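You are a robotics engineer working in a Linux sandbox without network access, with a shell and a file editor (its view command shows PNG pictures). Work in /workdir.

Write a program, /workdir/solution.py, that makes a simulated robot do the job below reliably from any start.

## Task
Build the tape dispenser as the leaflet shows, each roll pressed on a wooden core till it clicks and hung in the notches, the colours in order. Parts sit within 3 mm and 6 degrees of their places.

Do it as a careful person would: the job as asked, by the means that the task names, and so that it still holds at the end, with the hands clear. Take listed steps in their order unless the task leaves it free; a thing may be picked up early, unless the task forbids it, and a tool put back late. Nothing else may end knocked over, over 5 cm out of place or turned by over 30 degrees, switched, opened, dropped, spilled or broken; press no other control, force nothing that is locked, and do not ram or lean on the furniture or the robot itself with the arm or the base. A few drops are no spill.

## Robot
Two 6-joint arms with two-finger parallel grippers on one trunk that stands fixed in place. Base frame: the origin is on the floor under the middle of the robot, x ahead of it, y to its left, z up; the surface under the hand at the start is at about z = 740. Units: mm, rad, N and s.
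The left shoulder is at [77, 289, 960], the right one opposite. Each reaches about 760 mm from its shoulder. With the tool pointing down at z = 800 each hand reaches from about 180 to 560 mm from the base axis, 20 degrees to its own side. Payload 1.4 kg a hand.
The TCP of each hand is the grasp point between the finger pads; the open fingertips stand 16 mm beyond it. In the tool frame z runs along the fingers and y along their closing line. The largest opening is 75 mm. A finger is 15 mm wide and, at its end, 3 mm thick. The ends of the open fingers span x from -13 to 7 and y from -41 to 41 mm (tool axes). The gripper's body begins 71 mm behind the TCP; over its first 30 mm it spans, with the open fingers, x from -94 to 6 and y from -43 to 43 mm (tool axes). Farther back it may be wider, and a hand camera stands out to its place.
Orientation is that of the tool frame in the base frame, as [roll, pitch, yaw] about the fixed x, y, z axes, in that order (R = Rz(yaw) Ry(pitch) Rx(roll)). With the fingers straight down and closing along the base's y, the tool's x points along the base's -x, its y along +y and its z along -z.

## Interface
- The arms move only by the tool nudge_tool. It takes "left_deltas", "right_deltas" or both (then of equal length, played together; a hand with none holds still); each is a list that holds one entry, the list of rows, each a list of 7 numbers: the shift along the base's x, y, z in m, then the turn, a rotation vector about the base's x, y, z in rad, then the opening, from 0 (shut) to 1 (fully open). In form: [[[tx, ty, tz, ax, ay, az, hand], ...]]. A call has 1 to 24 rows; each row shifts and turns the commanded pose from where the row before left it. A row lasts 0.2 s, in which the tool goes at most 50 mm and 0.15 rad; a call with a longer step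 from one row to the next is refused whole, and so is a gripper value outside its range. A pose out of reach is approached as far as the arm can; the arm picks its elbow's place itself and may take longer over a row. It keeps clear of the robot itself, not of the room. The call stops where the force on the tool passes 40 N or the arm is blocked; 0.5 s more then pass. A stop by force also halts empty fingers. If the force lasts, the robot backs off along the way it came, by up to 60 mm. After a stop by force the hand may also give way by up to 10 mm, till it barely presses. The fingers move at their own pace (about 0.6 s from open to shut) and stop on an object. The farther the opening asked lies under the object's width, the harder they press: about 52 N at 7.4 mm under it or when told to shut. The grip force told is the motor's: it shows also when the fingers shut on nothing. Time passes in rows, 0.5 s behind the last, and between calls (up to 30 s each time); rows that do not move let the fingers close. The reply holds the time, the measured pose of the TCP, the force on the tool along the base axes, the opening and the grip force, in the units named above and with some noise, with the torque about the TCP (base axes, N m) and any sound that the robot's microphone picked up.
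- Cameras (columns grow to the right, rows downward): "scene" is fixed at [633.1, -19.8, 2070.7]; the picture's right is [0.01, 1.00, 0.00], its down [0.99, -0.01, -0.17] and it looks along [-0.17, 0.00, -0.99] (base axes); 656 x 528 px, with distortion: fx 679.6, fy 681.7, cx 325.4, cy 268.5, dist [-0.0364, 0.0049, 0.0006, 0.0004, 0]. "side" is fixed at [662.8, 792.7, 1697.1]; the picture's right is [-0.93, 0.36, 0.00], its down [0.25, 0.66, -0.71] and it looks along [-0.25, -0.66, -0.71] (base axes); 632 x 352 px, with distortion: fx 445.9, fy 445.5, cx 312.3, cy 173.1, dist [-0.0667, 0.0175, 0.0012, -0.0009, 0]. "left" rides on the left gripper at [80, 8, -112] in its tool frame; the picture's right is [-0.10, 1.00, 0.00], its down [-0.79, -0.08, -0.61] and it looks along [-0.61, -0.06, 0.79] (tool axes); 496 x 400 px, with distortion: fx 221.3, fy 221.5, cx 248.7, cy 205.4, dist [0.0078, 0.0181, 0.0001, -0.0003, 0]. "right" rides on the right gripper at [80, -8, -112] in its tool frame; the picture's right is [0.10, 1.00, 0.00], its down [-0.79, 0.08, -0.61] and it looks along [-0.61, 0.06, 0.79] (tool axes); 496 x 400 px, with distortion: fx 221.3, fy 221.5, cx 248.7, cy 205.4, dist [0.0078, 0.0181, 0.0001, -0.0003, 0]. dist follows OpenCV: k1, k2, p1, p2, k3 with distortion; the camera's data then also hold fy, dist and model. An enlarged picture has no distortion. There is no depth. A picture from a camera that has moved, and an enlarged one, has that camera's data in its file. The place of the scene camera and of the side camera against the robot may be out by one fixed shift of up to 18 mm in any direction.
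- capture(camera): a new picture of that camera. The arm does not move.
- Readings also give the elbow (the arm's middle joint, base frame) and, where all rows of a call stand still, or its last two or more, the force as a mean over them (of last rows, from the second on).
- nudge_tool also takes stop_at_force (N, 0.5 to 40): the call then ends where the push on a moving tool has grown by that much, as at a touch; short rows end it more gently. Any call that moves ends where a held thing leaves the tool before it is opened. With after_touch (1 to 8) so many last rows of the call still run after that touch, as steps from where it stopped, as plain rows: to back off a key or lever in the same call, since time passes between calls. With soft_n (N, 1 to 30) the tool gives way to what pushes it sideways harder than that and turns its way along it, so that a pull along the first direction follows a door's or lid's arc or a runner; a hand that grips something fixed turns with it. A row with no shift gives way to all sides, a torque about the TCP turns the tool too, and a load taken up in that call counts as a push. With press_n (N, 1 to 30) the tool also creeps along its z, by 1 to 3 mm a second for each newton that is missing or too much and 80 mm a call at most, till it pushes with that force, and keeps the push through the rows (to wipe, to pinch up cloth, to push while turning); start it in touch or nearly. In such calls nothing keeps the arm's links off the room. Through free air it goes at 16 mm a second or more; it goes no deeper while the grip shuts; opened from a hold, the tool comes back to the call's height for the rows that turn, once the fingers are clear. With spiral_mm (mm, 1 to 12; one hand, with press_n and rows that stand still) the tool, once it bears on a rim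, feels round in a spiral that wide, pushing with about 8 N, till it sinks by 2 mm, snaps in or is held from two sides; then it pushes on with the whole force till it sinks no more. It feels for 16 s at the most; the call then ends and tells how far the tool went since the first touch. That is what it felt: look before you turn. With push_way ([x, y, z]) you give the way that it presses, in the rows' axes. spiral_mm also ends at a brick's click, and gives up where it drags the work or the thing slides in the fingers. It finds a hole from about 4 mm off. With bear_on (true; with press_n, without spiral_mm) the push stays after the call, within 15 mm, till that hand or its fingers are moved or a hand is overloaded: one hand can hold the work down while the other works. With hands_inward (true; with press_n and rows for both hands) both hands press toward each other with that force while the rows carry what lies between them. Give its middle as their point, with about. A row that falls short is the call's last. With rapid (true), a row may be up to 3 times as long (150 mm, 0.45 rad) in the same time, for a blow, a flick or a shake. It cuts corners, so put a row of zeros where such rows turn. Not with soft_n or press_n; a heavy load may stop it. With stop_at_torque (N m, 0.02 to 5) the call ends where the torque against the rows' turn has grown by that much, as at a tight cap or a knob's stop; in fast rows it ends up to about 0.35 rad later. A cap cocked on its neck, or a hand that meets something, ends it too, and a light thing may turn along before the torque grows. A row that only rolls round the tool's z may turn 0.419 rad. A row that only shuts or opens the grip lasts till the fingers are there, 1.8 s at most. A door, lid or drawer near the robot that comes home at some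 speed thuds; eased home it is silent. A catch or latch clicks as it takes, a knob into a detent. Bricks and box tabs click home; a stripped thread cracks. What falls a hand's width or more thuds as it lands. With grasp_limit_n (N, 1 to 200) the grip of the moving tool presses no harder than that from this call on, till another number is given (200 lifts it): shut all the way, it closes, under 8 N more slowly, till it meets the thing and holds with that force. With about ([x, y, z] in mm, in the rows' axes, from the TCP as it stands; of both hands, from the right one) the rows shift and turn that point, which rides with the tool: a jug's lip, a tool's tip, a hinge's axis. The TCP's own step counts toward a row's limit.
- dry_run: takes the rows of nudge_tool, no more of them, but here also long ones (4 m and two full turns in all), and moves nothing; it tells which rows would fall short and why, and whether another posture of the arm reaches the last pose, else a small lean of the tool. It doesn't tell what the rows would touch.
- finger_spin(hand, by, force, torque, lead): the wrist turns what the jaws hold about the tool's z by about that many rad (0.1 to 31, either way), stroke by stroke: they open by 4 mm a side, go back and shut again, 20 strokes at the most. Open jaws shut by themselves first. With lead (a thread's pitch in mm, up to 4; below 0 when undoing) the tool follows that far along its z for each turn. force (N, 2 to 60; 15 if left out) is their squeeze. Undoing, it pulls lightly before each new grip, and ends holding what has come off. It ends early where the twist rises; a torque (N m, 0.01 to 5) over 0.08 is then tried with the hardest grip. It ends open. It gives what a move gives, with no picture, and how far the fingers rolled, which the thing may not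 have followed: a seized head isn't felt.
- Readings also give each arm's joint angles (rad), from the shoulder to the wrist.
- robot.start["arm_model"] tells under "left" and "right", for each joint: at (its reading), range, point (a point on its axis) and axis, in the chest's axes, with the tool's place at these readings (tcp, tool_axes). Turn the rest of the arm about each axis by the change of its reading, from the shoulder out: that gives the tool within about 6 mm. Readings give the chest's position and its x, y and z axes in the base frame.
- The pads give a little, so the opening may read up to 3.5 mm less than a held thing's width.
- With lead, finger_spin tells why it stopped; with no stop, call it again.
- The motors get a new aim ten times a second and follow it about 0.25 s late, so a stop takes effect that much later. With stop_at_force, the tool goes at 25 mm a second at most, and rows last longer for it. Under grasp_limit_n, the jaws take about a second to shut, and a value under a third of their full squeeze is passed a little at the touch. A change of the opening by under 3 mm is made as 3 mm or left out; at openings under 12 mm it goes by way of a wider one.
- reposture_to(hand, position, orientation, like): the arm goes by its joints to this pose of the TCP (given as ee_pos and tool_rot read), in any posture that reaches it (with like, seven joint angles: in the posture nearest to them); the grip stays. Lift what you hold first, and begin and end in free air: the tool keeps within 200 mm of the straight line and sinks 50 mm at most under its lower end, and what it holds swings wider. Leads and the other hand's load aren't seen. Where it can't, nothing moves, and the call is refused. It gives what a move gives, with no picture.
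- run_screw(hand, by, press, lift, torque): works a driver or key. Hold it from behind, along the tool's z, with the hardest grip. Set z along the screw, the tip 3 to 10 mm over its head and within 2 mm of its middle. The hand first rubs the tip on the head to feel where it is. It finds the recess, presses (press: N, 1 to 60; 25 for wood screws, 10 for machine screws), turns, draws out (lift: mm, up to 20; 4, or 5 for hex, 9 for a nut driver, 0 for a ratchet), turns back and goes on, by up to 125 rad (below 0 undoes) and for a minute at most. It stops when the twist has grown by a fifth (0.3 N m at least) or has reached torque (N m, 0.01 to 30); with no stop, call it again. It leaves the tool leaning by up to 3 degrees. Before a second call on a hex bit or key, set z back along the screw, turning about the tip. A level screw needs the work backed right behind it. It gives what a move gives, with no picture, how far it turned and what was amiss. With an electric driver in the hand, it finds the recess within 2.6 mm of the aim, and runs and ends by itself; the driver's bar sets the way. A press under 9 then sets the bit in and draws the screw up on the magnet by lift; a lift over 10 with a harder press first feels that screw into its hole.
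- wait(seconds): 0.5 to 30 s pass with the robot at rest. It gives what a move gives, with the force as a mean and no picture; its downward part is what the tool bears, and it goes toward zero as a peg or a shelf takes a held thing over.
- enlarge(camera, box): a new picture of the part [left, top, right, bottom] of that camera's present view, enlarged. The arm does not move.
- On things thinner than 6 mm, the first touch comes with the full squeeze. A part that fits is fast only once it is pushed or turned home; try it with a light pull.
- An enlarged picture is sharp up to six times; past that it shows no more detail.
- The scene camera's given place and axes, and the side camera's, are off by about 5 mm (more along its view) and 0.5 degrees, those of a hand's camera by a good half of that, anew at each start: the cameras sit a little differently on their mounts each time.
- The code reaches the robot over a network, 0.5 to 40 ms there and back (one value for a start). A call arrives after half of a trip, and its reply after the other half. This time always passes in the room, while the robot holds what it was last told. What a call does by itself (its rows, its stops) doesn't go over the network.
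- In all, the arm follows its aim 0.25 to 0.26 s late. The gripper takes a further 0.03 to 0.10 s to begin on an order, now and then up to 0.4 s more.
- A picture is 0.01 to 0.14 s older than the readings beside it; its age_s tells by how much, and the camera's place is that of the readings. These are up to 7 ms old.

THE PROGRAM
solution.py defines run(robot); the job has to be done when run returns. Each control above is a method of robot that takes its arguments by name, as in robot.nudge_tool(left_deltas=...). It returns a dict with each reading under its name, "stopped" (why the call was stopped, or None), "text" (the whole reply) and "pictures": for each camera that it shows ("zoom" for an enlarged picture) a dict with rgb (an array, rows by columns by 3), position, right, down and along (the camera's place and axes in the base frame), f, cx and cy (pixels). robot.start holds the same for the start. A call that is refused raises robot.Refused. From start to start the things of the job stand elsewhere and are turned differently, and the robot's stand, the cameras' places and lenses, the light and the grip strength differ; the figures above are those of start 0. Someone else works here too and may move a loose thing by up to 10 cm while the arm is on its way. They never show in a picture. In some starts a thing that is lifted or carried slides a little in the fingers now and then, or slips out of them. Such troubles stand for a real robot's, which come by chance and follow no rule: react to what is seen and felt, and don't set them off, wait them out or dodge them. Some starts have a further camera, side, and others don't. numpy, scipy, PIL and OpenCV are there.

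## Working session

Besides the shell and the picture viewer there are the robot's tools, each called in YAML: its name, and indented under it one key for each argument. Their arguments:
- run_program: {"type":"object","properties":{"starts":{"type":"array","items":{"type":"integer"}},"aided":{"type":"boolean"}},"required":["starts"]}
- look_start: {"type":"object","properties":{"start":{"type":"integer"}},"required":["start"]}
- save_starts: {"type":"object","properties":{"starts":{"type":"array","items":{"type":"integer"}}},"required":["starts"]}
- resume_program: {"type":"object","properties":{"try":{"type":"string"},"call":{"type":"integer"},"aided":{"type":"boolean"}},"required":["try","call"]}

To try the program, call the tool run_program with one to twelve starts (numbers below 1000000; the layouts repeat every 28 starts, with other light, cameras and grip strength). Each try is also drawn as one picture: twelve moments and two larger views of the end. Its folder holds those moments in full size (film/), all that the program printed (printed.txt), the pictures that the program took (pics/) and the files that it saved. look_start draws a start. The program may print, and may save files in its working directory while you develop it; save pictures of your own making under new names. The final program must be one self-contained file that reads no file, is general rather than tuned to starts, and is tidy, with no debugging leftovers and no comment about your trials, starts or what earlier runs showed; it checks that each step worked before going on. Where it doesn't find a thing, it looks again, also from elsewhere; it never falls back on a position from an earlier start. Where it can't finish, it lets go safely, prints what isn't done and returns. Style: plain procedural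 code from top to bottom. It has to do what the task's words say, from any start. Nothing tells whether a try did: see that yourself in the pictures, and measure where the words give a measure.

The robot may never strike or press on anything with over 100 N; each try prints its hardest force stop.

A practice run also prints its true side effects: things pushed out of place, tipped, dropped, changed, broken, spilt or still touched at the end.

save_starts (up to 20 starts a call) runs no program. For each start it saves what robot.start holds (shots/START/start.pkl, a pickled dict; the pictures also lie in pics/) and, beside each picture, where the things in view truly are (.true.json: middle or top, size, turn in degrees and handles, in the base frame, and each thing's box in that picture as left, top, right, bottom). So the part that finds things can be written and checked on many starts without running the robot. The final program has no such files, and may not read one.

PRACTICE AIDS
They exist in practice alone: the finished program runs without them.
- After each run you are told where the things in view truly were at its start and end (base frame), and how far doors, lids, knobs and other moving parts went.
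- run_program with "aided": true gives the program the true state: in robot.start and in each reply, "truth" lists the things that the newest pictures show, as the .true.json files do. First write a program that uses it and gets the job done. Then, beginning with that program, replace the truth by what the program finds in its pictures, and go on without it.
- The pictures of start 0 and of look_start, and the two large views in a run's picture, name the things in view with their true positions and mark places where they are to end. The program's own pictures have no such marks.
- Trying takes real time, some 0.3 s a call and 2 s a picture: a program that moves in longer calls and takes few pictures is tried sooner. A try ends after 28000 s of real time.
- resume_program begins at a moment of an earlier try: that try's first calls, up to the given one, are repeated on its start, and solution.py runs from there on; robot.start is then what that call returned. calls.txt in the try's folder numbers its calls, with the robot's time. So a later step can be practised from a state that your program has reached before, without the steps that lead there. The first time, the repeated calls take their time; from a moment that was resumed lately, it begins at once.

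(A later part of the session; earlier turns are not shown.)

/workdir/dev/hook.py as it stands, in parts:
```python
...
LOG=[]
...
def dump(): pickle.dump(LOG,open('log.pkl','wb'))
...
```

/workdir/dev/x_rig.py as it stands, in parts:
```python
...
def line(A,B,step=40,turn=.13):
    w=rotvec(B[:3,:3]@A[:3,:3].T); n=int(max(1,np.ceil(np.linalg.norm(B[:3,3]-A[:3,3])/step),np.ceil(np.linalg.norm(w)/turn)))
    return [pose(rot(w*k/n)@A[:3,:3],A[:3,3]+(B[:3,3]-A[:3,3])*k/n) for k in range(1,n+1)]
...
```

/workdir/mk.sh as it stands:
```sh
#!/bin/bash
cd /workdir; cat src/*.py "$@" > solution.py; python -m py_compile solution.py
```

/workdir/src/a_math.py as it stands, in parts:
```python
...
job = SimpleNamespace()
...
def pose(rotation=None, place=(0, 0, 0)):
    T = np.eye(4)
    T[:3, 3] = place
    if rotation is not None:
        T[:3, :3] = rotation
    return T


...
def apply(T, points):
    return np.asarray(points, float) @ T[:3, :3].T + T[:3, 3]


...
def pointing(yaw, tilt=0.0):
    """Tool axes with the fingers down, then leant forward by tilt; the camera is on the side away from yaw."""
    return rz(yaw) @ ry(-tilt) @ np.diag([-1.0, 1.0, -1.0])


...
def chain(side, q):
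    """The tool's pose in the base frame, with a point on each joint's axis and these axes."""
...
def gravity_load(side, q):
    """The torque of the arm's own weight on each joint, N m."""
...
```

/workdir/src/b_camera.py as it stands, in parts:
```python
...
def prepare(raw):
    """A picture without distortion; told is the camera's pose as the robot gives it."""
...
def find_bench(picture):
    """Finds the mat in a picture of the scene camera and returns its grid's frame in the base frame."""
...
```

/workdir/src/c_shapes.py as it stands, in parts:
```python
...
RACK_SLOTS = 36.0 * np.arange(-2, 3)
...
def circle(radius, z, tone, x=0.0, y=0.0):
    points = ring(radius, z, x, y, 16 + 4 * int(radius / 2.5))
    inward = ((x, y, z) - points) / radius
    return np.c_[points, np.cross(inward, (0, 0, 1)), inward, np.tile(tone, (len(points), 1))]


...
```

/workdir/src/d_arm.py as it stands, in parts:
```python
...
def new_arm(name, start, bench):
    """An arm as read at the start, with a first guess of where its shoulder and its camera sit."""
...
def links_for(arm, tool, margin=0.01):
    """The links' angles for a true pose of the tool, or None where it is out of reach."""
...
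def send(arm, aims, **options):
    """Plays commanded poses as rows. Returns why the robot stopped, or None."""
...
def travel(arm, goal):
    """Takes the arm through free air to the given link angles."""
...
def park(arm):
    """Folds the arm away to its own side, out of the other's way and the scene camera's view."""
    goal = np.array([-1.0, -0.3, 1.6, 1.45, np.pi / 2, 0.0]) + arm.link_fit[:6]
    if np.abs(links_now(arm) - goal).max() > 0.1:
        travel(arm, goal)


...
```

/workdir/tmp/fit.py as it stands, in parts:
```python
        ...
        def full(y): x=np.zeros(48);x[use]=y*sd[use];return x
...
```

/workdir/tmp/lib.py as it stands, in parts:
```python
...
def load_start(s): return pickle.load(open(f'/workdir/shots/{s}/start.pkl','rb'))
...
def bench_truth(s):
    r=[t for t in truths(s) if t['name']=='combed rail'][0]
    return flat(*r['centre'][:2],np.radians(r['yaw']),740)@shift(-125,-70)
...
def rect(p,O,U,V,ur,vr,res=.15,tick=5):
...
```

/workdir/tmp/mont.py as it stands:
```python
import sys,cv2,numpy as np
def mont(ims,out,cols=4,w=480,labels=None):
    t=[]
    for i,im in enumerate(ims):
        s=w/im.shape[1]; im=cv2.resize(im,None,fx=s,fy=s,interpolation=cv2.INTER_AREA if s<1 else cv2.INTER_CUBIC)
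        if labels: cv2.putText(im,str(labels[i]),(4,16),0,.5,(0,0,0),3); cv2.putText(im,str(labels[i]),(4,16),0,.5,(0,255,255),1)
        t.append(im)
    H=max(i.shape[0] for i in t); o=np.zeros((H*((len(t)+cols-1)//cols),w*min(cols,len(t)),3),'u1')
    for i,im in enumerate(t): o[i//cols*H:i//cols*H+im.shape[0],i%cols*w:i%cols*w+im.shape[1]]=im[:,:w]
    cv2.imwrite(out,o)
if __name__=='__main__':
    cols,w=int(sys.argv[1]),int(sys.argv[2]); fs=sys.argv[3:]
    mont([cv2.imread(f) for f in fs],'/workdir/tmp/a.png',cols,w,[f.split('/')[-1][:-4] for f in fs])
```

run_program:
  starts: [0]
  aided: true

```text
start 0: the program ran to its end; ended at 110 s after 46 calls; force stops 0; side effects: none; picture: runs/011_start0/film.png
truly, at the start (base frame, mm): dispenser base middle [426.0, -74.0, 748.0], turned -136.0 degrees; notched cheek middle [624.0, 107.0, 772.0], turned -135.0 degrees; notched cheek middle [598.0, 82.0, 772.0], turned -135.0 degrees; notched cheek middle [573.0, 57.0, 772.0], turned -135.0 degrees; notched cheek middle [547.0, 31.0, 772.0], turned -135.0 degrees; notched cheek middle [522.0, 6.0, 772.0], turned -135.0 degrees; combed rail middle [484.0, 124.0, 757.0], turned -135.0 degrees; wooden core middle [302.0, 24.0, 754.0], turned 118.0 degrees; wooden core middle [271.0, -331.0, 754.0], turned -2.0 degrees; wooden core middle [377.0, 44.0, 754.0], turned 98.0 degrees; wooden core middle [377.0, 135.0, 754.0], turned 51.0 degrees; red tape roll middle [368.0, -408.0, 747.0], turned 143.0 degrees; yellow tape roll middle [230.0, -55.0, 747.0], turned 105.0 degrees; green tape roll middle [205.0, -292.0, 747.0], turned -139.0 degrees; blue tape roll middle [187.0, -154.0, 747.0], turned -127.0 degrees; leaflet middle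 [558.0, -211.0, 873.0], turned -136.0 degrees
truly, at the end (base frame, mm): dispenser base middle [426.0, -74.0, 748.0], turned -136.0 degrees; notched cheek middle [624.0, 107.0, 772.0], turned -135.0 degrees; notched cheek middle [598.0, 82.0, 772.0], turned -135.0 degrees; notched cheek middle [573.0, 57.0, 772.0], turned -135.0 degrees; notched cheek middle [547.0, 31.0, 772.0], turned -135.0 degrees; notched cheek middle [522.0, 6.0, 772.0], turned -135.0 degrees; combed rail middle [484.0, 124.0, 757.0], turned -135.0 degrees; wooden core middle [302.0, 24.0, 754.0], turned 118.0 degrees; wooden core middle [271.0, -331.0, 754.0], turned -2.0 degrees; wooden core middle [377.0, 44.0, 754.0], turned 98.0 degrees; wooden core middle [377.0, 135.0, 754.0], turned 51.0 degrees; red tape roll middle [368.0, -408.0, 747.0], turned 143.0 degrees; yellow tape roll middle [230.0, -55.0, 747.0], turned 105.0 degrees; green tape roll middle [205.0, -292.0, 747.0], turned -139.0 degrees; blue tape roll middle [187.0, -154.0, 747.0], turned -127.0 degrees; green paper block middle [92.0, -451.0, 755.0], turned -136.0 degrees
1.7  33.4 162.3]
  sight 9 right n=1029 jump [ 0.3 -0.9 -0. ] [-0.1 -0.1  0. ] tcp [281.4  78.7 143. ]
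  sight 10 right n=1556 jump [0.  0.3 0.2] [ 0.  0. -0.] tcp [306.4 137.8 126.6]
  sight 11 left n=1174 jump [-7.4  5.2  0.7] [-0.9  2.3  1.9] tcp [378.3  -8.9 144.8]
  sight 12 left n=969 jump [6.1 3.6 0.9] [ 0.1 -0.  -0. ] tcp [222.7 122.1 147.5]
  sight 13 left n=1133 jump [0.6 3.2 1.5] [-0.1 -0.3  0. ] tcp [215.4 116.8 155.2]
  sight 14 left n=878 jump [ 1.7 -2.1 -1.6] [-0.3 -0.2  0.1] tcp [ 39.7   3.3 139.2]
  sight 15 left n=1305 jump [ 0.8 -0.6 -0.2] [-0.1 -0.1 -0. ] tcp [ 80.6  37.2 161.5]
  sight 16 left n=1083 jump [-0.3  0.6  0.5] [ 0.1  0.  -0. ] tcp [495.3  55.  149.3]
  sight 17 left n=1070 jump [ 0.  -0.1 -0.2] [-0. -0.  0.] tcp [436.   80.2 155.2]
  sight 18 left n=1191 jump [-0.5  0.6  0.1] [0.1 0.1 0.1] tcp [191.6   2.1 179.8]
[[ 0.53 -0.95  0.85  1.26  2.01  2.11]
 [ 0.    0.06  0.07  0.39  0.01  0.  ]
 [ 0.   -0.    0.    0.06  0.01  0.  ]
 [-0.18 -0.03 -0.04 -0.06 -0.04 -0.03]] [-0.37  0.79  0.27 -0.   -0.   -0.  ] [[ -4.36 -13.37 -19.25  -5.53 -10.86  -8.96]
 [  3.75  14.47   3.67  11.59   2.85   7.18]]
[[ 0.25  0.25 -1.44 -2.43  1.29  2.7 ]
 [ 0.    0.02 -0.    0.41  0.1  -0.  ]
 [ 0.    0.   -0.    0.03  0.09 -0.  ]
 [-0.15 -0.02 -0.04 -0.07 -0.05 -0.04]] [ 1.34  3.02 -3.68 -0.    0.   -0.  ] [[ -4.16 -10.    -0.1   -8.03  -6.99  -9.28]
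 [  5.42   6.53   5.29   2.49   9.24   8.89]]
Traceback (most recent call last):
  File "solution.py", line 874, in run
    test(c,c.pose@pose(pointing(np.pi/2,.25),(0,0,40)),28,70)
    ~~~~^^^^^^^^^^^^^^^^^^^^^^^^^^^^^^^^^^^^^^^^^^^^^^^^^^^^^
  File "solution.py", line 865, in test
    a=L;travel(a,links_for(a,shift(z=lift)@G));set_opening(a,op);sight(a);settle(a,shift(z=lift)@G);sight(a)
        ~~~~~~^^^^^^^^^^^^^^^^^^^^^^^^^^^^^^^^
  File "solution.py", line 771, in travel
    path = route(arm, goal)
  File "solution.py", line 753, in route
    ends = [clearance(arm, links, opening, things, load, 35) for links in (start, goal)]
            ~~~~~~~~~^^^^^^^^^^^^^^^^^^^^^^^^^^^^^^^^^^^^^^^
  File "solution.py", line 718, in clearance
    tool, joints, _ = arm_chain(arm, links)
                      ~~~~~~~~~^^^^^^^^^^^^
  File "solution.py", line 551, in arm_chain
    tool, points, axes = chain(arm.side, links)
                         ~~~~~^^^^^^^^^^^^^^^^^
  File "solution.py", line 99, in chain
    R0 = rz(-side * q[0])
                    ~^^^
TypeError: 'NoneType' object is not subscriptable
```

```bash
cd /workdir; cat >> dev/hook.py <<'E'
_out=open('debug.txt','w'); _print=print
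def print(*a,**k): _print(*a,file=_out,flush=True)
E
cat > tmp/t.py <<'E'
exec(open('tmp/lib.py').read())
seen=set()
for s in range(28):
    B=bench_truth(s);key=tuple(B[:2,3].round(-1))
    if key in seen: continue
    seen.add(key);st=load_start(s);L,R=[new_arm(n,st,B) for n in('left','right')]
    def rng(a,p,yaw):
        ok=[t for t in range(-60,70,2) if links_for(a,pose(pointing(np.radians(yaw),np.radians(t)),p),.05) is not None]
        return '%d..%d'%(ok[0],ok[-1]) if ok else '-'
    print(s,'L',L.shoulder[:2,3].round(),'R',R.shoulder[:2,3].round(),'cheekL',[rng(L,(110+x,175,45),90) for x in RACK_SLOTS],'cheekR',[rng(R,(110+x,175,45),90) for x in RACK_SLOTS[3:]])
    print('   baseL',[rng(L,(x,y,45),90) for y in(180,110) for x in(257,373)],'railL',[rng(L,(125,70,27),y) for y in(0,180)],'railR',[rng(R,(125,70,27),y) for y in(0,180)],'putL',[rng(L,(315,y,60),w) for y in(147,77) for w in(0,180)],'putR',[rng(R,(315,147,60),w) for w in(0,180)],'hangR',[rng(R,(x,192,55),180) for x in(271,358)],'hangL',[rng(L,(x,192,55),0) for x in(271,358)])
E
python tmp/t.py
```

```text
0 L [ 300. -354.] R [725.  70.] cheekL ['28..68', '22..68', '20..68', '16..68', '14..68'] cheekR ['-', '-']
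   baseL ['12..68', '14..68', '-4..68', '-4..68'] railL ['-60..18', '-24..68'] railR ['-', '28..68'] putL ['-32..52', '-42..44', '-58..58', '-60..52'] putR ['-', '-14..68'] hangR ['-4..68', '-20..68'] hangL ['-', '-']
1 L [ 300. -455.] R [725. -30.] cheekL ['52..68', '48..68', '44..68', '40..68', '38..68'] cheekR ['-', '54..68']
   baseL ['36..68', '38..68', '20..68', '20..68'] railL ['-60..-8', '28..68'] railR ['-', '30..68'] putL ['-', '-', '-', '-'] putR ['-', '-10..68'] hangR ['6..68', '-14..68'] hangL ['-', '-']
2 L [ 351. -404.] R [775.  20.] cheekL ['46..68', '40..68', '36..68', '32..68', '30..68'] cheekR ['-', '-']
   baseL ['26..68', '24..68', '10..68', '8..68'] railL ['-60..12', '8..68'] railR ['-', '40..68'] putL ['-', '-', '-58..48', '-38..64'] putR ['-', '-2..68'] hangR ['12..68', '-8..68'] hangL ['-', '-']
6 L [ -45. -275.] R [ 555. -275.] cheekL ['-6..68', '-4..68', '-2..68', '0..68', '4..68'] cheekR ['36..68', '28..68']
   baseL ['16..68', '40..68', '0..68', '24..68'] railL ['-42..68', '-60..10'] railR ['-', '16..68'] putL ['20..68', '-', '4..68', '-'] putR ['-60..0', '-8..68'] hangR ['20..68', '-2..68'] hangL ['26..68', '44..68']
7 L [ 401. -354.] R [825.  70.] cheekL ['44..68', '36..68', '30..68', '26..68', '22..68'] cheekR ['-', '-']
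   baseL ['16..68', '12..68', '0..68', '-4..68'] railL ['-54..-14', '0..68'] railR ['-', '54..68'] putL ['-60..26', '-10..68', '-60..38', '-42..68'] putR ['-', '8..68'] hangR ['20..68', '0..68'] hangL ['-', '-']
9 L [ 450. -354.] R [875.  70.] cheekL ['56..68', '46..68', '40..68', '34..68', '28..68'] cheekR ['-', '-']
   baseL ['20..68', '14..68', '4..68', '-4..68'] railL ['-', '12..68'] railR ['-', '-'] putL ['-60..16', '4..68', '-60..28', '-30..68'] putR ['-', '20..68'] hangR ['32..68', '12..68'] hangL ['-', '-']
10 L [  55. -275.] R [ 655. -275.] cheekL ['-8..68', '-8..68', '-8..68', '-6..68', '-4..68'] cheekR ['-', '56..68']
   baseL ['2..68', '18..68', '-14..68', '2..68'] railL ['-60..66', '-60..34'] railR ['-', '40..68'] putL ['-2..68', '-60..-8', '-20..68', '-50..-26'] putR ['-', '16..68'] hangR ['40..68', '22..68'] hangL ['4..68', '24..68']
12 L [   5. -325.] R [ 605. -325.] cheekL ['4..68', '6..68', '6..68', '8..68', '12..68'] cheekR ['64..68', '52..68']
   baseL ['20..68', '40..68', '4..68', '24..68'] railL ['-44..68', '-60..28'] railR ['-', '40..68'] putL ['28..68', '-40..-26', '4..68', '-'] putR ['-54..-10', '22..68'] hangR ['52..68', '38..68'] hangL ['40..68', '56..68']
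16 L [ 105. -225.] R [ 705. -225.] cheekL ['-18..68', '-18..68', '-18..68', '-18..68', '-16..68'] cheekR ['-', '66..68']
   baseL ['-12..68', '-2..68', '-26..68', '-18..68'] railL ['-60..52', '-60..42'] railR ['-', '44..68'] putL ['-26..68', '-60..2', '-38..68', '-60..-10'] putR ['-', '14..68'] hangR ['36..68', '16..68'] hangL ['-28..68', '-6..68']
20 L [ 300. -405.] R [725.  19.] cheekL ['40..68', '34..68', '32..68', '28..68', '26..68'] cheekR ['-', '-']
   baseL ['24..68', '26..68', '8..68', '8..68'] railL ['-60..24', '-4..68'] railR ['-', '28..68'] putL ['-', '-', '-44..58', '-52..52'] putR ['-', '-12..68'] hangR ['0..68', '-18..68'] hangL ['-', '-']
24 L [ 351. -355.] R [775.  69.] cheekL ['34..68', '30..68', '24..68', '20..68', '18..68'] cheekR ['-', '-']
   baseL ['14..68', '12..68', '-2..68', '-4..68'] railL ['-60..4', '-12..68'] railR ['-', '40..68'] putL ['-48..38', '-24..58', '-60..48', '-54..62'] putR ['-', '-4..68'] hangR ['8..68', '-12..68'] hangL ['-', '-']
27 L [ 205. -125.] R [ 805. -125.] cheekL ['-32..68', '-34..68', '-36..64', '-36..62', '-36..58'] cheekR ['-', '-']
   baseL ['-36..62', '-32..68', '-48..42', '-44..68'] railL ['-60..16', '-60..60'] railR ['-', '58..68'] putL ['-60..68', '-60..18', '-60..68', '-60..8'] putR ['-', '20..68'] hangR ['36..68', '16..68'] hangL ['-60..64', '-48..68']
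```

```bash
cd /workdir; sed -i 's/pointing(np.pi\/2,.25)/pointing(np.pi\/2,.45)/' dev/e6.py; ./mk.sh dev/hook.py dev/e6.py
```

```text
(no output)
```

run_program:
  starts: [0]
  aided: true

```text
start 0: the program ran to its end; ended at 198 s after 132 calls; force stops 0; side effects: none; picture: runs/012_start0/film.png
truly, at the start (base frame, mm): dispenser base middle [426.0, -74.0, 748.0], turned -136.0 degrees; notched cheek middle [624.0, 107.0, 772.0], turned -135.0 degrees; notched cheek middle [598.0, 82.0, 772.0], turned -135.0 degrees; notched cheek middle [573.0, 57.0, 772.0], turned -135.0 degrees; notched cheek middle [547.0, 31.0, 772.0], turned -135.0 degrees; notched cheek middle [522.0, 6.0, 772.0], turned -135.0 degrees; combed rail middle [484.0, 124.0, 757.0], turned -135.0 degrees; wooden core middle [302.0, 24.0, 754.0], turned 118.0 degrees; wooden core middle [271.0, -331.0, 754.0], turned -2.0 degrees; wooden core middle [377.0, 44.0, 754.0], turned 98.0 degrees; wooden core middle [377.0, 135.0, 754.0], turned 51.0 degrees; red tape roll middle [368.0, -408.0, 747.0], turned 143.0 degrees; yellow tape roll middle [230.0, -55.0, 747.0], turned 105.0 degrees; green tape roll middle [205.0, -292.0, 747.0], turned -139.0 degrees; blue tape roll middle [187.0, -154.0, 747.0], turned -127.0 degrees; leaflet middle [558.0, -211.0, 873.0], turned -136.0 degrees
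truly, at the end (base frame, mm): dispenser base middle [426.0, -74.0, 748.0], turned -136.0 degrees; notched cheek middle [624.0, 107.0, 772.0], turned -135.0 degrees; notched cheek middle [598.0, 82.0, 772.0], turned -135.0 degrees; notched cheek middle [573.0, 57.0, 772.0], turned -135.0 degrees; notched cheek middle [547.0, 31.0, 772.0], turned -135.0 degrees; notched cheek middle [523.0, 4.0, 772.0], turned -135.0 degrees; combed rail middle [483.0, 123.0, 757.0], turned -135.0 degrees; wooden core middle [302.0, 24.0, 754.0], turned 118.0 degrees; wooden core middle [271.0, -331.0, 754.0], turned -2.0 degrees; wooden core middle [377.0, 44.0, 754.0], turned 98.0 degrees; wooden core middle [377.0, 135.0, 754.0], turned 51.0 degrees; red tape roll middle [368.0, -408.0, 747.0], turned 143.0 degrees; yellow tape roll middle [230.0, -55.0, 747.0], turned 105.0 degrees; green tape roll middle [205.0, -292.0, 747.0], turned -139.0 degrees; blue tape roll middle [187.0, -154.0, 747.0], turned -127.0 degrees; leaflet middle [558.0, -211.0, 873.0], turned -136.0 degrees
```

```bash
cd /workdir; tail -n +25 runs/012_start0/debug.txt; ls runs/012_start0/pics | grep png | tail -32 | tr '\n' ' '
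```

```text
 [ 0.    0.   -0.    0.02  0.08  0.  ]
 [-0.16 -0.03 -0.04 -0.06 -0.04 -0.04]] [ 1.62  3.   -3.97 -0.    0.   -0.  ] [[ -4.11  -8.57  -6.14  -4.59  -6.57 -10.83]
 [  4.32  11.43   2.07   5.17   9.68   7.86]]
  sight 19 left n=0 jump [0. 0. 0.] [0. 0. 0.] tcp [181.6 183.4 121.6]
  sight 20 left n=0 jump [0. 0. 0.] [0. 0. 0.] tcp [181.8 180.1 116.1]
err [ 0.25 -1.06  1.62  0.   -0.   -0.  ]
  sight 21 left n=470 jump [-0.  -1.6 -2.2] [-0.4 -0.  -0. ] tcp [182.2 177.3  55.5]
err [ 0.64 -1.75 -0.67 -0.01 -0.   -0.  ]
err [-0.42  0.14  0.14 -0.    0.   -0.  ]
  sight 22 left n=419 jump [-0.4  0.1 -0.1] [ 0.  -0.   0.1] tcp [181.2 180.3  46. ]
width 9.4 [-0.88  0.73  0.92 -0.    0.   -0.  ]
  sight 23 left n=430 jump [-0.3 -0.3 -0.3] [-0.  0.  0.] tcp [180.8 180.5  46.6]
None
  sight 24 left n=436 jump [ 0.2  0.1 -0.2] [-0.  0. -0.] tcp [182.1 179.8 114.2]
  sight 25 left n=225 jump [0.4 0.2 0.2] [ 0. -0. -0.] tcp [182.5 180.  114.4]
  sight 26 left n=818 jump [-0.3 -0.1 -0.4] [-0.   0.   0.1] tcp [149.8 -49.8 235.6]
  sight 28 left n=214 jump [-0.2 -0.1 -0.2] [-0.  0.  0.] tcp [182.  181.1 115.1]
  sight 29 left n=311 jump [-0.2 -0.4 -0.2] [-0.1 -0.   0. ] tcp [182.2 182.2  59.2]
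  sight 30 left n=393 jump [-0.6 -0.8 -1. ] [-0.2  0.   0.1] tcp [181.7 177.9  51.6]
put [-0.81  1.53  2.96  0.01  0.    0.  ] [-3.8  3.   1.9]
  sight 31 left n=205 jump [1.  0.7 0.8] [ 0.1 -0.  -0.1] tcp [183.5 178.6 112.6]
  sight 32 left n=930 jump [-0.2  0.2  0.1] [0.1 0.  0. ] tcp [126.3  66.4  99.3]
  sight 33 left n=970 jump [0.  0.1 0.1] [ 0.  0. -0.] tcp [125.8  68.3 101.2]
err [ 0.3  -0.06  0.44 -0.   -0.    0.  ]
  sight 34 left n=983 jump [-0.1 -0.2 -0. ] [-0.  0.  0.] tcp [125.2  69.7  43.4]
err [ 0.32 -0.43  0.12 -0.   -0.    0.  ]
err [-1.02  2.51  2.07  0.01  0.    0.  ]
  sight 35 left n=1373 jump [-0.4  0.2  0.3] [0. 0. 0.] tcp [123.6  72.7  35.4]
width 2.2 [-1.76  1.05  2.18  0.    0.01  0.  ]
  sight 36 left n=1491 jump [ 0.2 -0.6 -0. ] [-0.1 -0.   0. ] tcp [123.5  70.5  35.2]
None
  sight 37 left n=1358 jump [ 0.7  1.2 -0.1] [ 0.2 -0.  -0.2] tcp [126.9  70.  101.7]
  sight 38 left n=980 jump [-0.  -0.1 -0. ] [-0. -0.  0.] tcp [126.9  69.9 101.6]
  sight 39 left n=824 jump [-0.3 -0.2 -0.3] [-0.   0.   0.1] tcp [149.3 -52.3 229.9]
  sight 41 left n=1021 jump [0.4 0.8 0.3] [ 0.1 -0.  -0. ] tcp [126.5  70.1 102.6]
  sight 42 left n=1021 jump [-0.4 -0.9 -0.2] [-0.1  0.   0.1] tcp [124.5  68.8  42.3]
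  sight 43 left n=1408 jump [ 0.3 -0.  -0.5] [-0. -0. -0.] tcp [125.   70.7  42. ]
put [ 0.12 -0.14  1.41  0.    0.    0.  ] [-6.   2.   3.7]
  sight 44 left n=975 jump [-0.   0.6  0.3] [ 0.1  0.  -0. ] tcp [125.8  67.9  99.8]
047_left.png 051_left.png 053_left.png 056_left.png 058_left.png 061_left.png 064_left.png 071_left.png 073_left.png 081_zoom.png 083_zoom.png 085_zoom.png 086_left.png 091_left.png 092_zoom.png 096_left.png 098_left.png 105_zoom.png 109_left.png 113_left.png 119_left.png 121_left.png 129_zoom.png 131_zoom.png 133_zoom.png 134_left.png 139_left.png 140_zoom.png 144_left.png 146_left.png 152_zoom.png 156_left.png 
```

```bash
cd /workdir; python tmp/mont.py 4 490 runs/012_start0/pics/{081,083,085,092,105,129,131,133,140,152}_zoom.png runs/012_start0/pics/{071,091}_left.png
```

```text
(no output)
```

View /workdir/tmp/a.png

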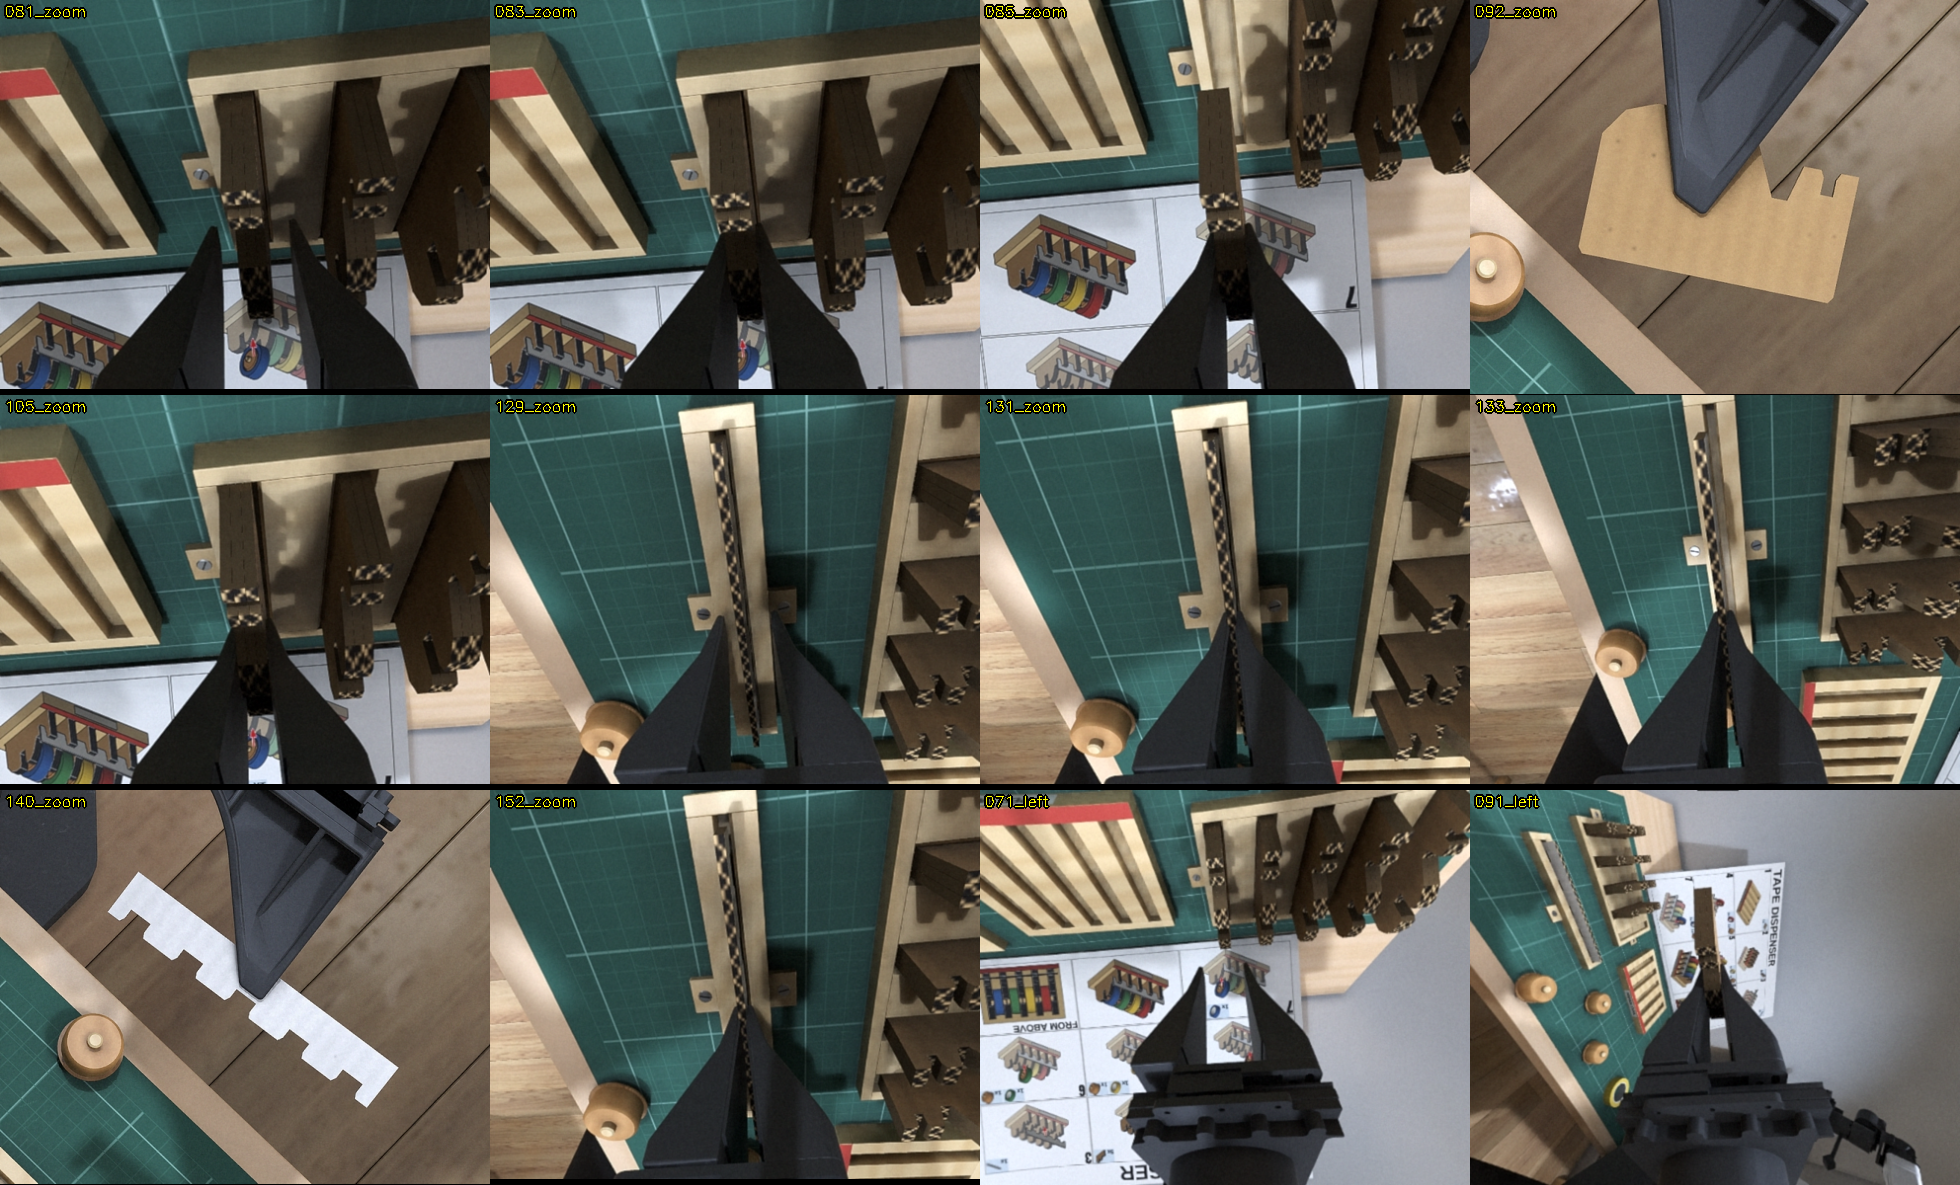

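```bash
cd /workdir; cat >> tmp/lib.py <<'E'
def load_log(run):
    L=pickle.load(open(glob.glob(f'/workdir/runs/{run}*/log.pkl')[0],'rb'))
    for e in L:
        if 'pic' in e: e['pic'].rgb=cv2.imdecode(e['pic'].rgb,1)[...,::-1].astype('f4')
    return L
E
cat > tmp/t.py <<'E'
exec(open('tmp/lib.py').read())
L=[e for e in load_log('012') if 'tag' in e]
T=L[0]['T'];a=rect(L[0]['pic'],apply(T,(0,0,0)),T[:3,1],T[:3,2],(-52,52),(-10,62),.1)
T=L[1]['T'];b=rect(L[1]['pic'],apply(T,(0,0,0)),T[:3,0],T[:3,2],(-80,80),(-12,32),.1)
o=np.zeros((1165,1600,3),'u1');o[:720,:1040]=a[:720,:1040];o[720:720+b.shape[0]]=b[:,:1600]
c=cv2.imread('runs/012_start0/pics/085_zoom.png')[70:250,170:310];o[:720,1040:]=cv2.resize(np.clip(c*1.8,0,255).astype('u1'),None,fx=4,fy=4,interpolation=cv2.INTER_CUBIC)
cv2.imwrite('tmp/a.png',o)
E
python tmp/t.py
```

```text
(no output)
```

View /workdir/tmp/a.png

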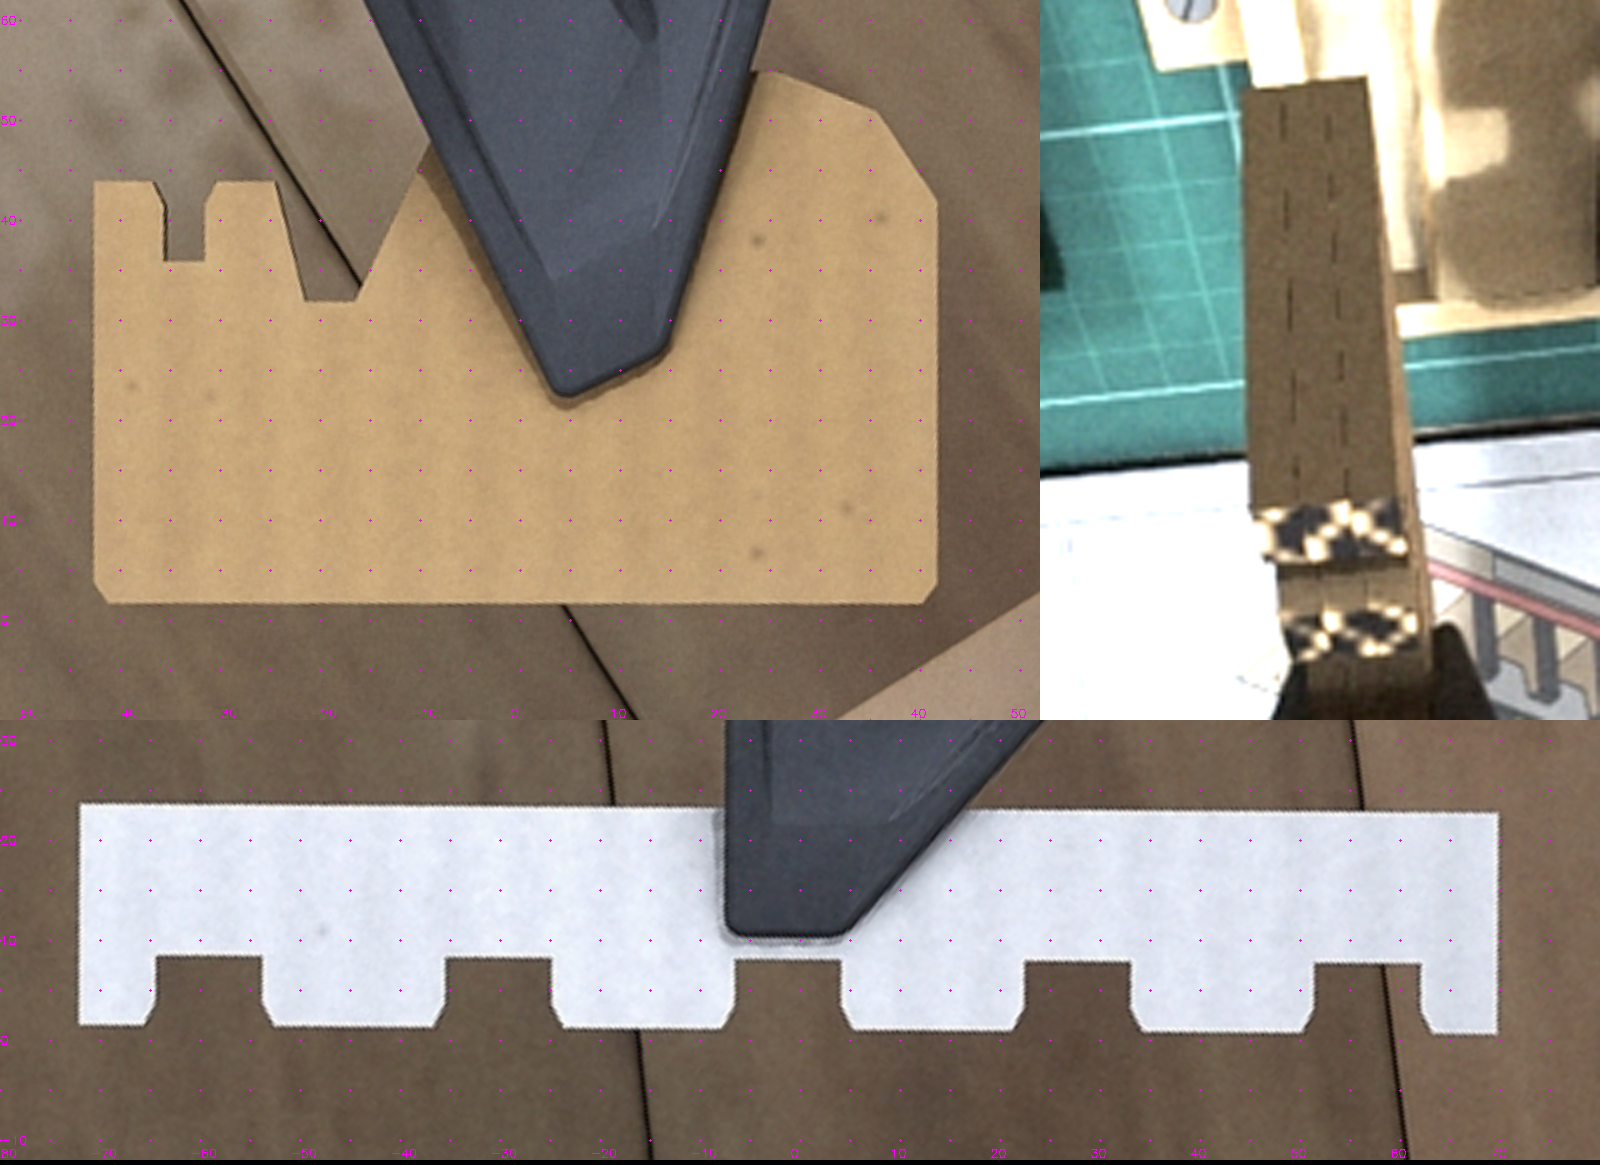

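```bash
cd /workdir
cat > dev/e7.py <<'E'
def run(robot):
  try:
    job.robot=robot; sc=prepare(robot.start['pictures']['scene']); bench=find_bench(sc); job.things=[]
    L,R=[new_arm(n,robot.start,bench) for n in('left','right')]
    park(R);a=L;rng=np.random.default_rng(0)
    for p,t in(((300,100,110),.7),((200,20,110),.1),((100,130,130),.95)):
        T=pose(pointing(np.pi/2,t),p);q0=links_for(a,T);travel(a,q0)
        lead=np.zeros(6)
        for k in range(110):
            # raw random commands around the posture
            m=a.motors.copy()
            if k%11==0: aim=q0+rng.normal(size=6)*.02;n=3
            else:
                way=rng.choice([-1,0,1],6,p=[.4,.2,.4]); way=np.where(rng.random(6)<.4,np.sign(lead),way)
                aim=m+way*rng.uniform(.2,1,6)*np.array([10,22,20,15,14,14])*1e-3;n=1+2*(k%2)
            lead=aim-m
            send(a,[chain(a.side,aim)[0]]*n)
            LOG.append(dict(kind='raw',p=p,m=m,aim=aim,got=a.motors.copy(),n=n,big=k%11==0,load=gravity_load(1,m)))
  except Exception: traceback.print_exc()
  dump()
E
./mk.sh dev/hook.py dev/e7.py
```

```text
(no output)
```

run_program:
  starts: [0]
  aided: true

```text
start 0: the program ran to its end; ended at 334 s after 335 calls; force stops 0; side effects: none; picture: runs/013_start0/film.png
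truly, at the start (base frame, mm): dispenser base middle [426.0, -74.0, 748.0], turned -136.0 degrees; notched cheek middle [624.0, 107.0, 772.0], turned -135.0 degrees; notched cheek middle [598.0, 82.0, 772.0], turned -135.0 degrees; notched cheek middle [573.0, 57.0, 772.0], turned -135.0 degrees; notched cheek middle [547.0, 31.0, 772.0], turned -135.0 degrees; notched cheek middle [522.0, 6.0, 772.0], turned -135.0 degrees; combed rail middle [484.0, 124.0, 757.0], turned -135.0 degrees; wooden core middle [302.0, 24.0, 754.0], turned 118.0 degrees; wooden core middle [271.0, -331.0, 754.0], turned -2.0 degrees; wooden core middle [377.0, 44.0, 754.0], turned 98.0 degrees; wooden core middle [377.0, 135.0, 754.0], turned 51.0 degrees; red tape roll middle [368.0, -408.0, 747.0], turned 143.0 degrees; yellow tape roll middle [230.0, -55.0, 747.0], turned 105.0 degrees; green tape roll middle [205.0, -292.0, 747.0], turned -139.0 degrees; blue tape roll middle [187.0, -154.0, 747.0], turned -127.0 degrees; leaflet middle [558.0, -211.0, 873.0], turned -136.0 degrees
truly, at the end (base frame, mm): dispenser base middle [426.0, -74.0, 748.0], turned -136.0 degrees; notched cheek middle [624.0, 107.0, 772.0], turned -135.0 degrees; notched cheek middle [598.0, 82.0, 772.0], turned -135.0 degrees; notched cheek middle [573.0, 57.0, 772.0], turned -135.0 degrees; notched cheek middle [547.0, 31.0, 772.0], turned -135.0 degrees; notched cheek middle [522.0, 6.0, 772.0], turned -135.0 degrees; combed rail middle [484.0, 124.0, 757.0], turned -135.0 degrees; wooden core middle [302.0, 24.0, 754.0], turned 118.0 degrees; wooden core middle [271.0, -331.0, 754.0], turned -2.0 degrees; wooden core middle [377.0, 44.0, 754.0], turned 98.0 degrees; wooden core middle [377.0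, 135.0, 754.0], turned 51.0 degrees; red tape roll middle [368.0, -408.0, 747.0], turned 143.0 degrees; yellow tape roll middle [230.0, -55.0, 747.0], turned 105.0 degrees; green tape roll middle [205.0, -292.0, 747.0], turned -139.0 degrees; blue tape roll middle [187.0, -154.0, 747.0], turned -127.0 degrees; leaflet middle [558.0, -211.0, 873.0], turned -136.0 degrees
```

```bash
cd /workdir; cat > tmp/t.py <<'E'
exec(open('tmp/lib.py').read())
L=[e for e in load_log('013') if e['kind']=='raw']
o=np.full((3*320,6*320,3),255,'u1')
for i in range(3):
    part=L[i*110:(i+1)*110];print(part[5]['load'])
    for j in range(6):
        cx,cy=j*320+160,i*320+160
        for g in range(-25,26,5):
            c=(0,0,0) if g==0 else (220,220,220)
            cv2.line(o,(cx+g*6,cy-150),(cx+g*6,cy+150),c,1);cv2.line(o,(cx-150,cy+g*6),(cx+150,cy+g*6),c,1)
        prev=0
        for e in part:
            x=(e['aim']-e['m'])[j]*1e3;y=(e['got']-e['m'])[j]*1e3
            if abs(x)<26: cv2.circle(o,(int(cx+x*6),int(cy-y*6)),3,(0,0,255) if np.sign(x)==prev else (255,0,0),-1 if e['n']==1 else 1)
            if abs(y)>1: prev=np.sign(y)
cv2.imwrite('tmp/a.png',o)
E
python tmp/t.py
```

```text
[ 0.    8.61  5.1   0.94 -0.   -0.  ]
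[ 0.    9.77  4.8   0.12  0.01 -0.  ]
[ 0.    9.82  5.32  1.11  0.09 -0.  ]
```

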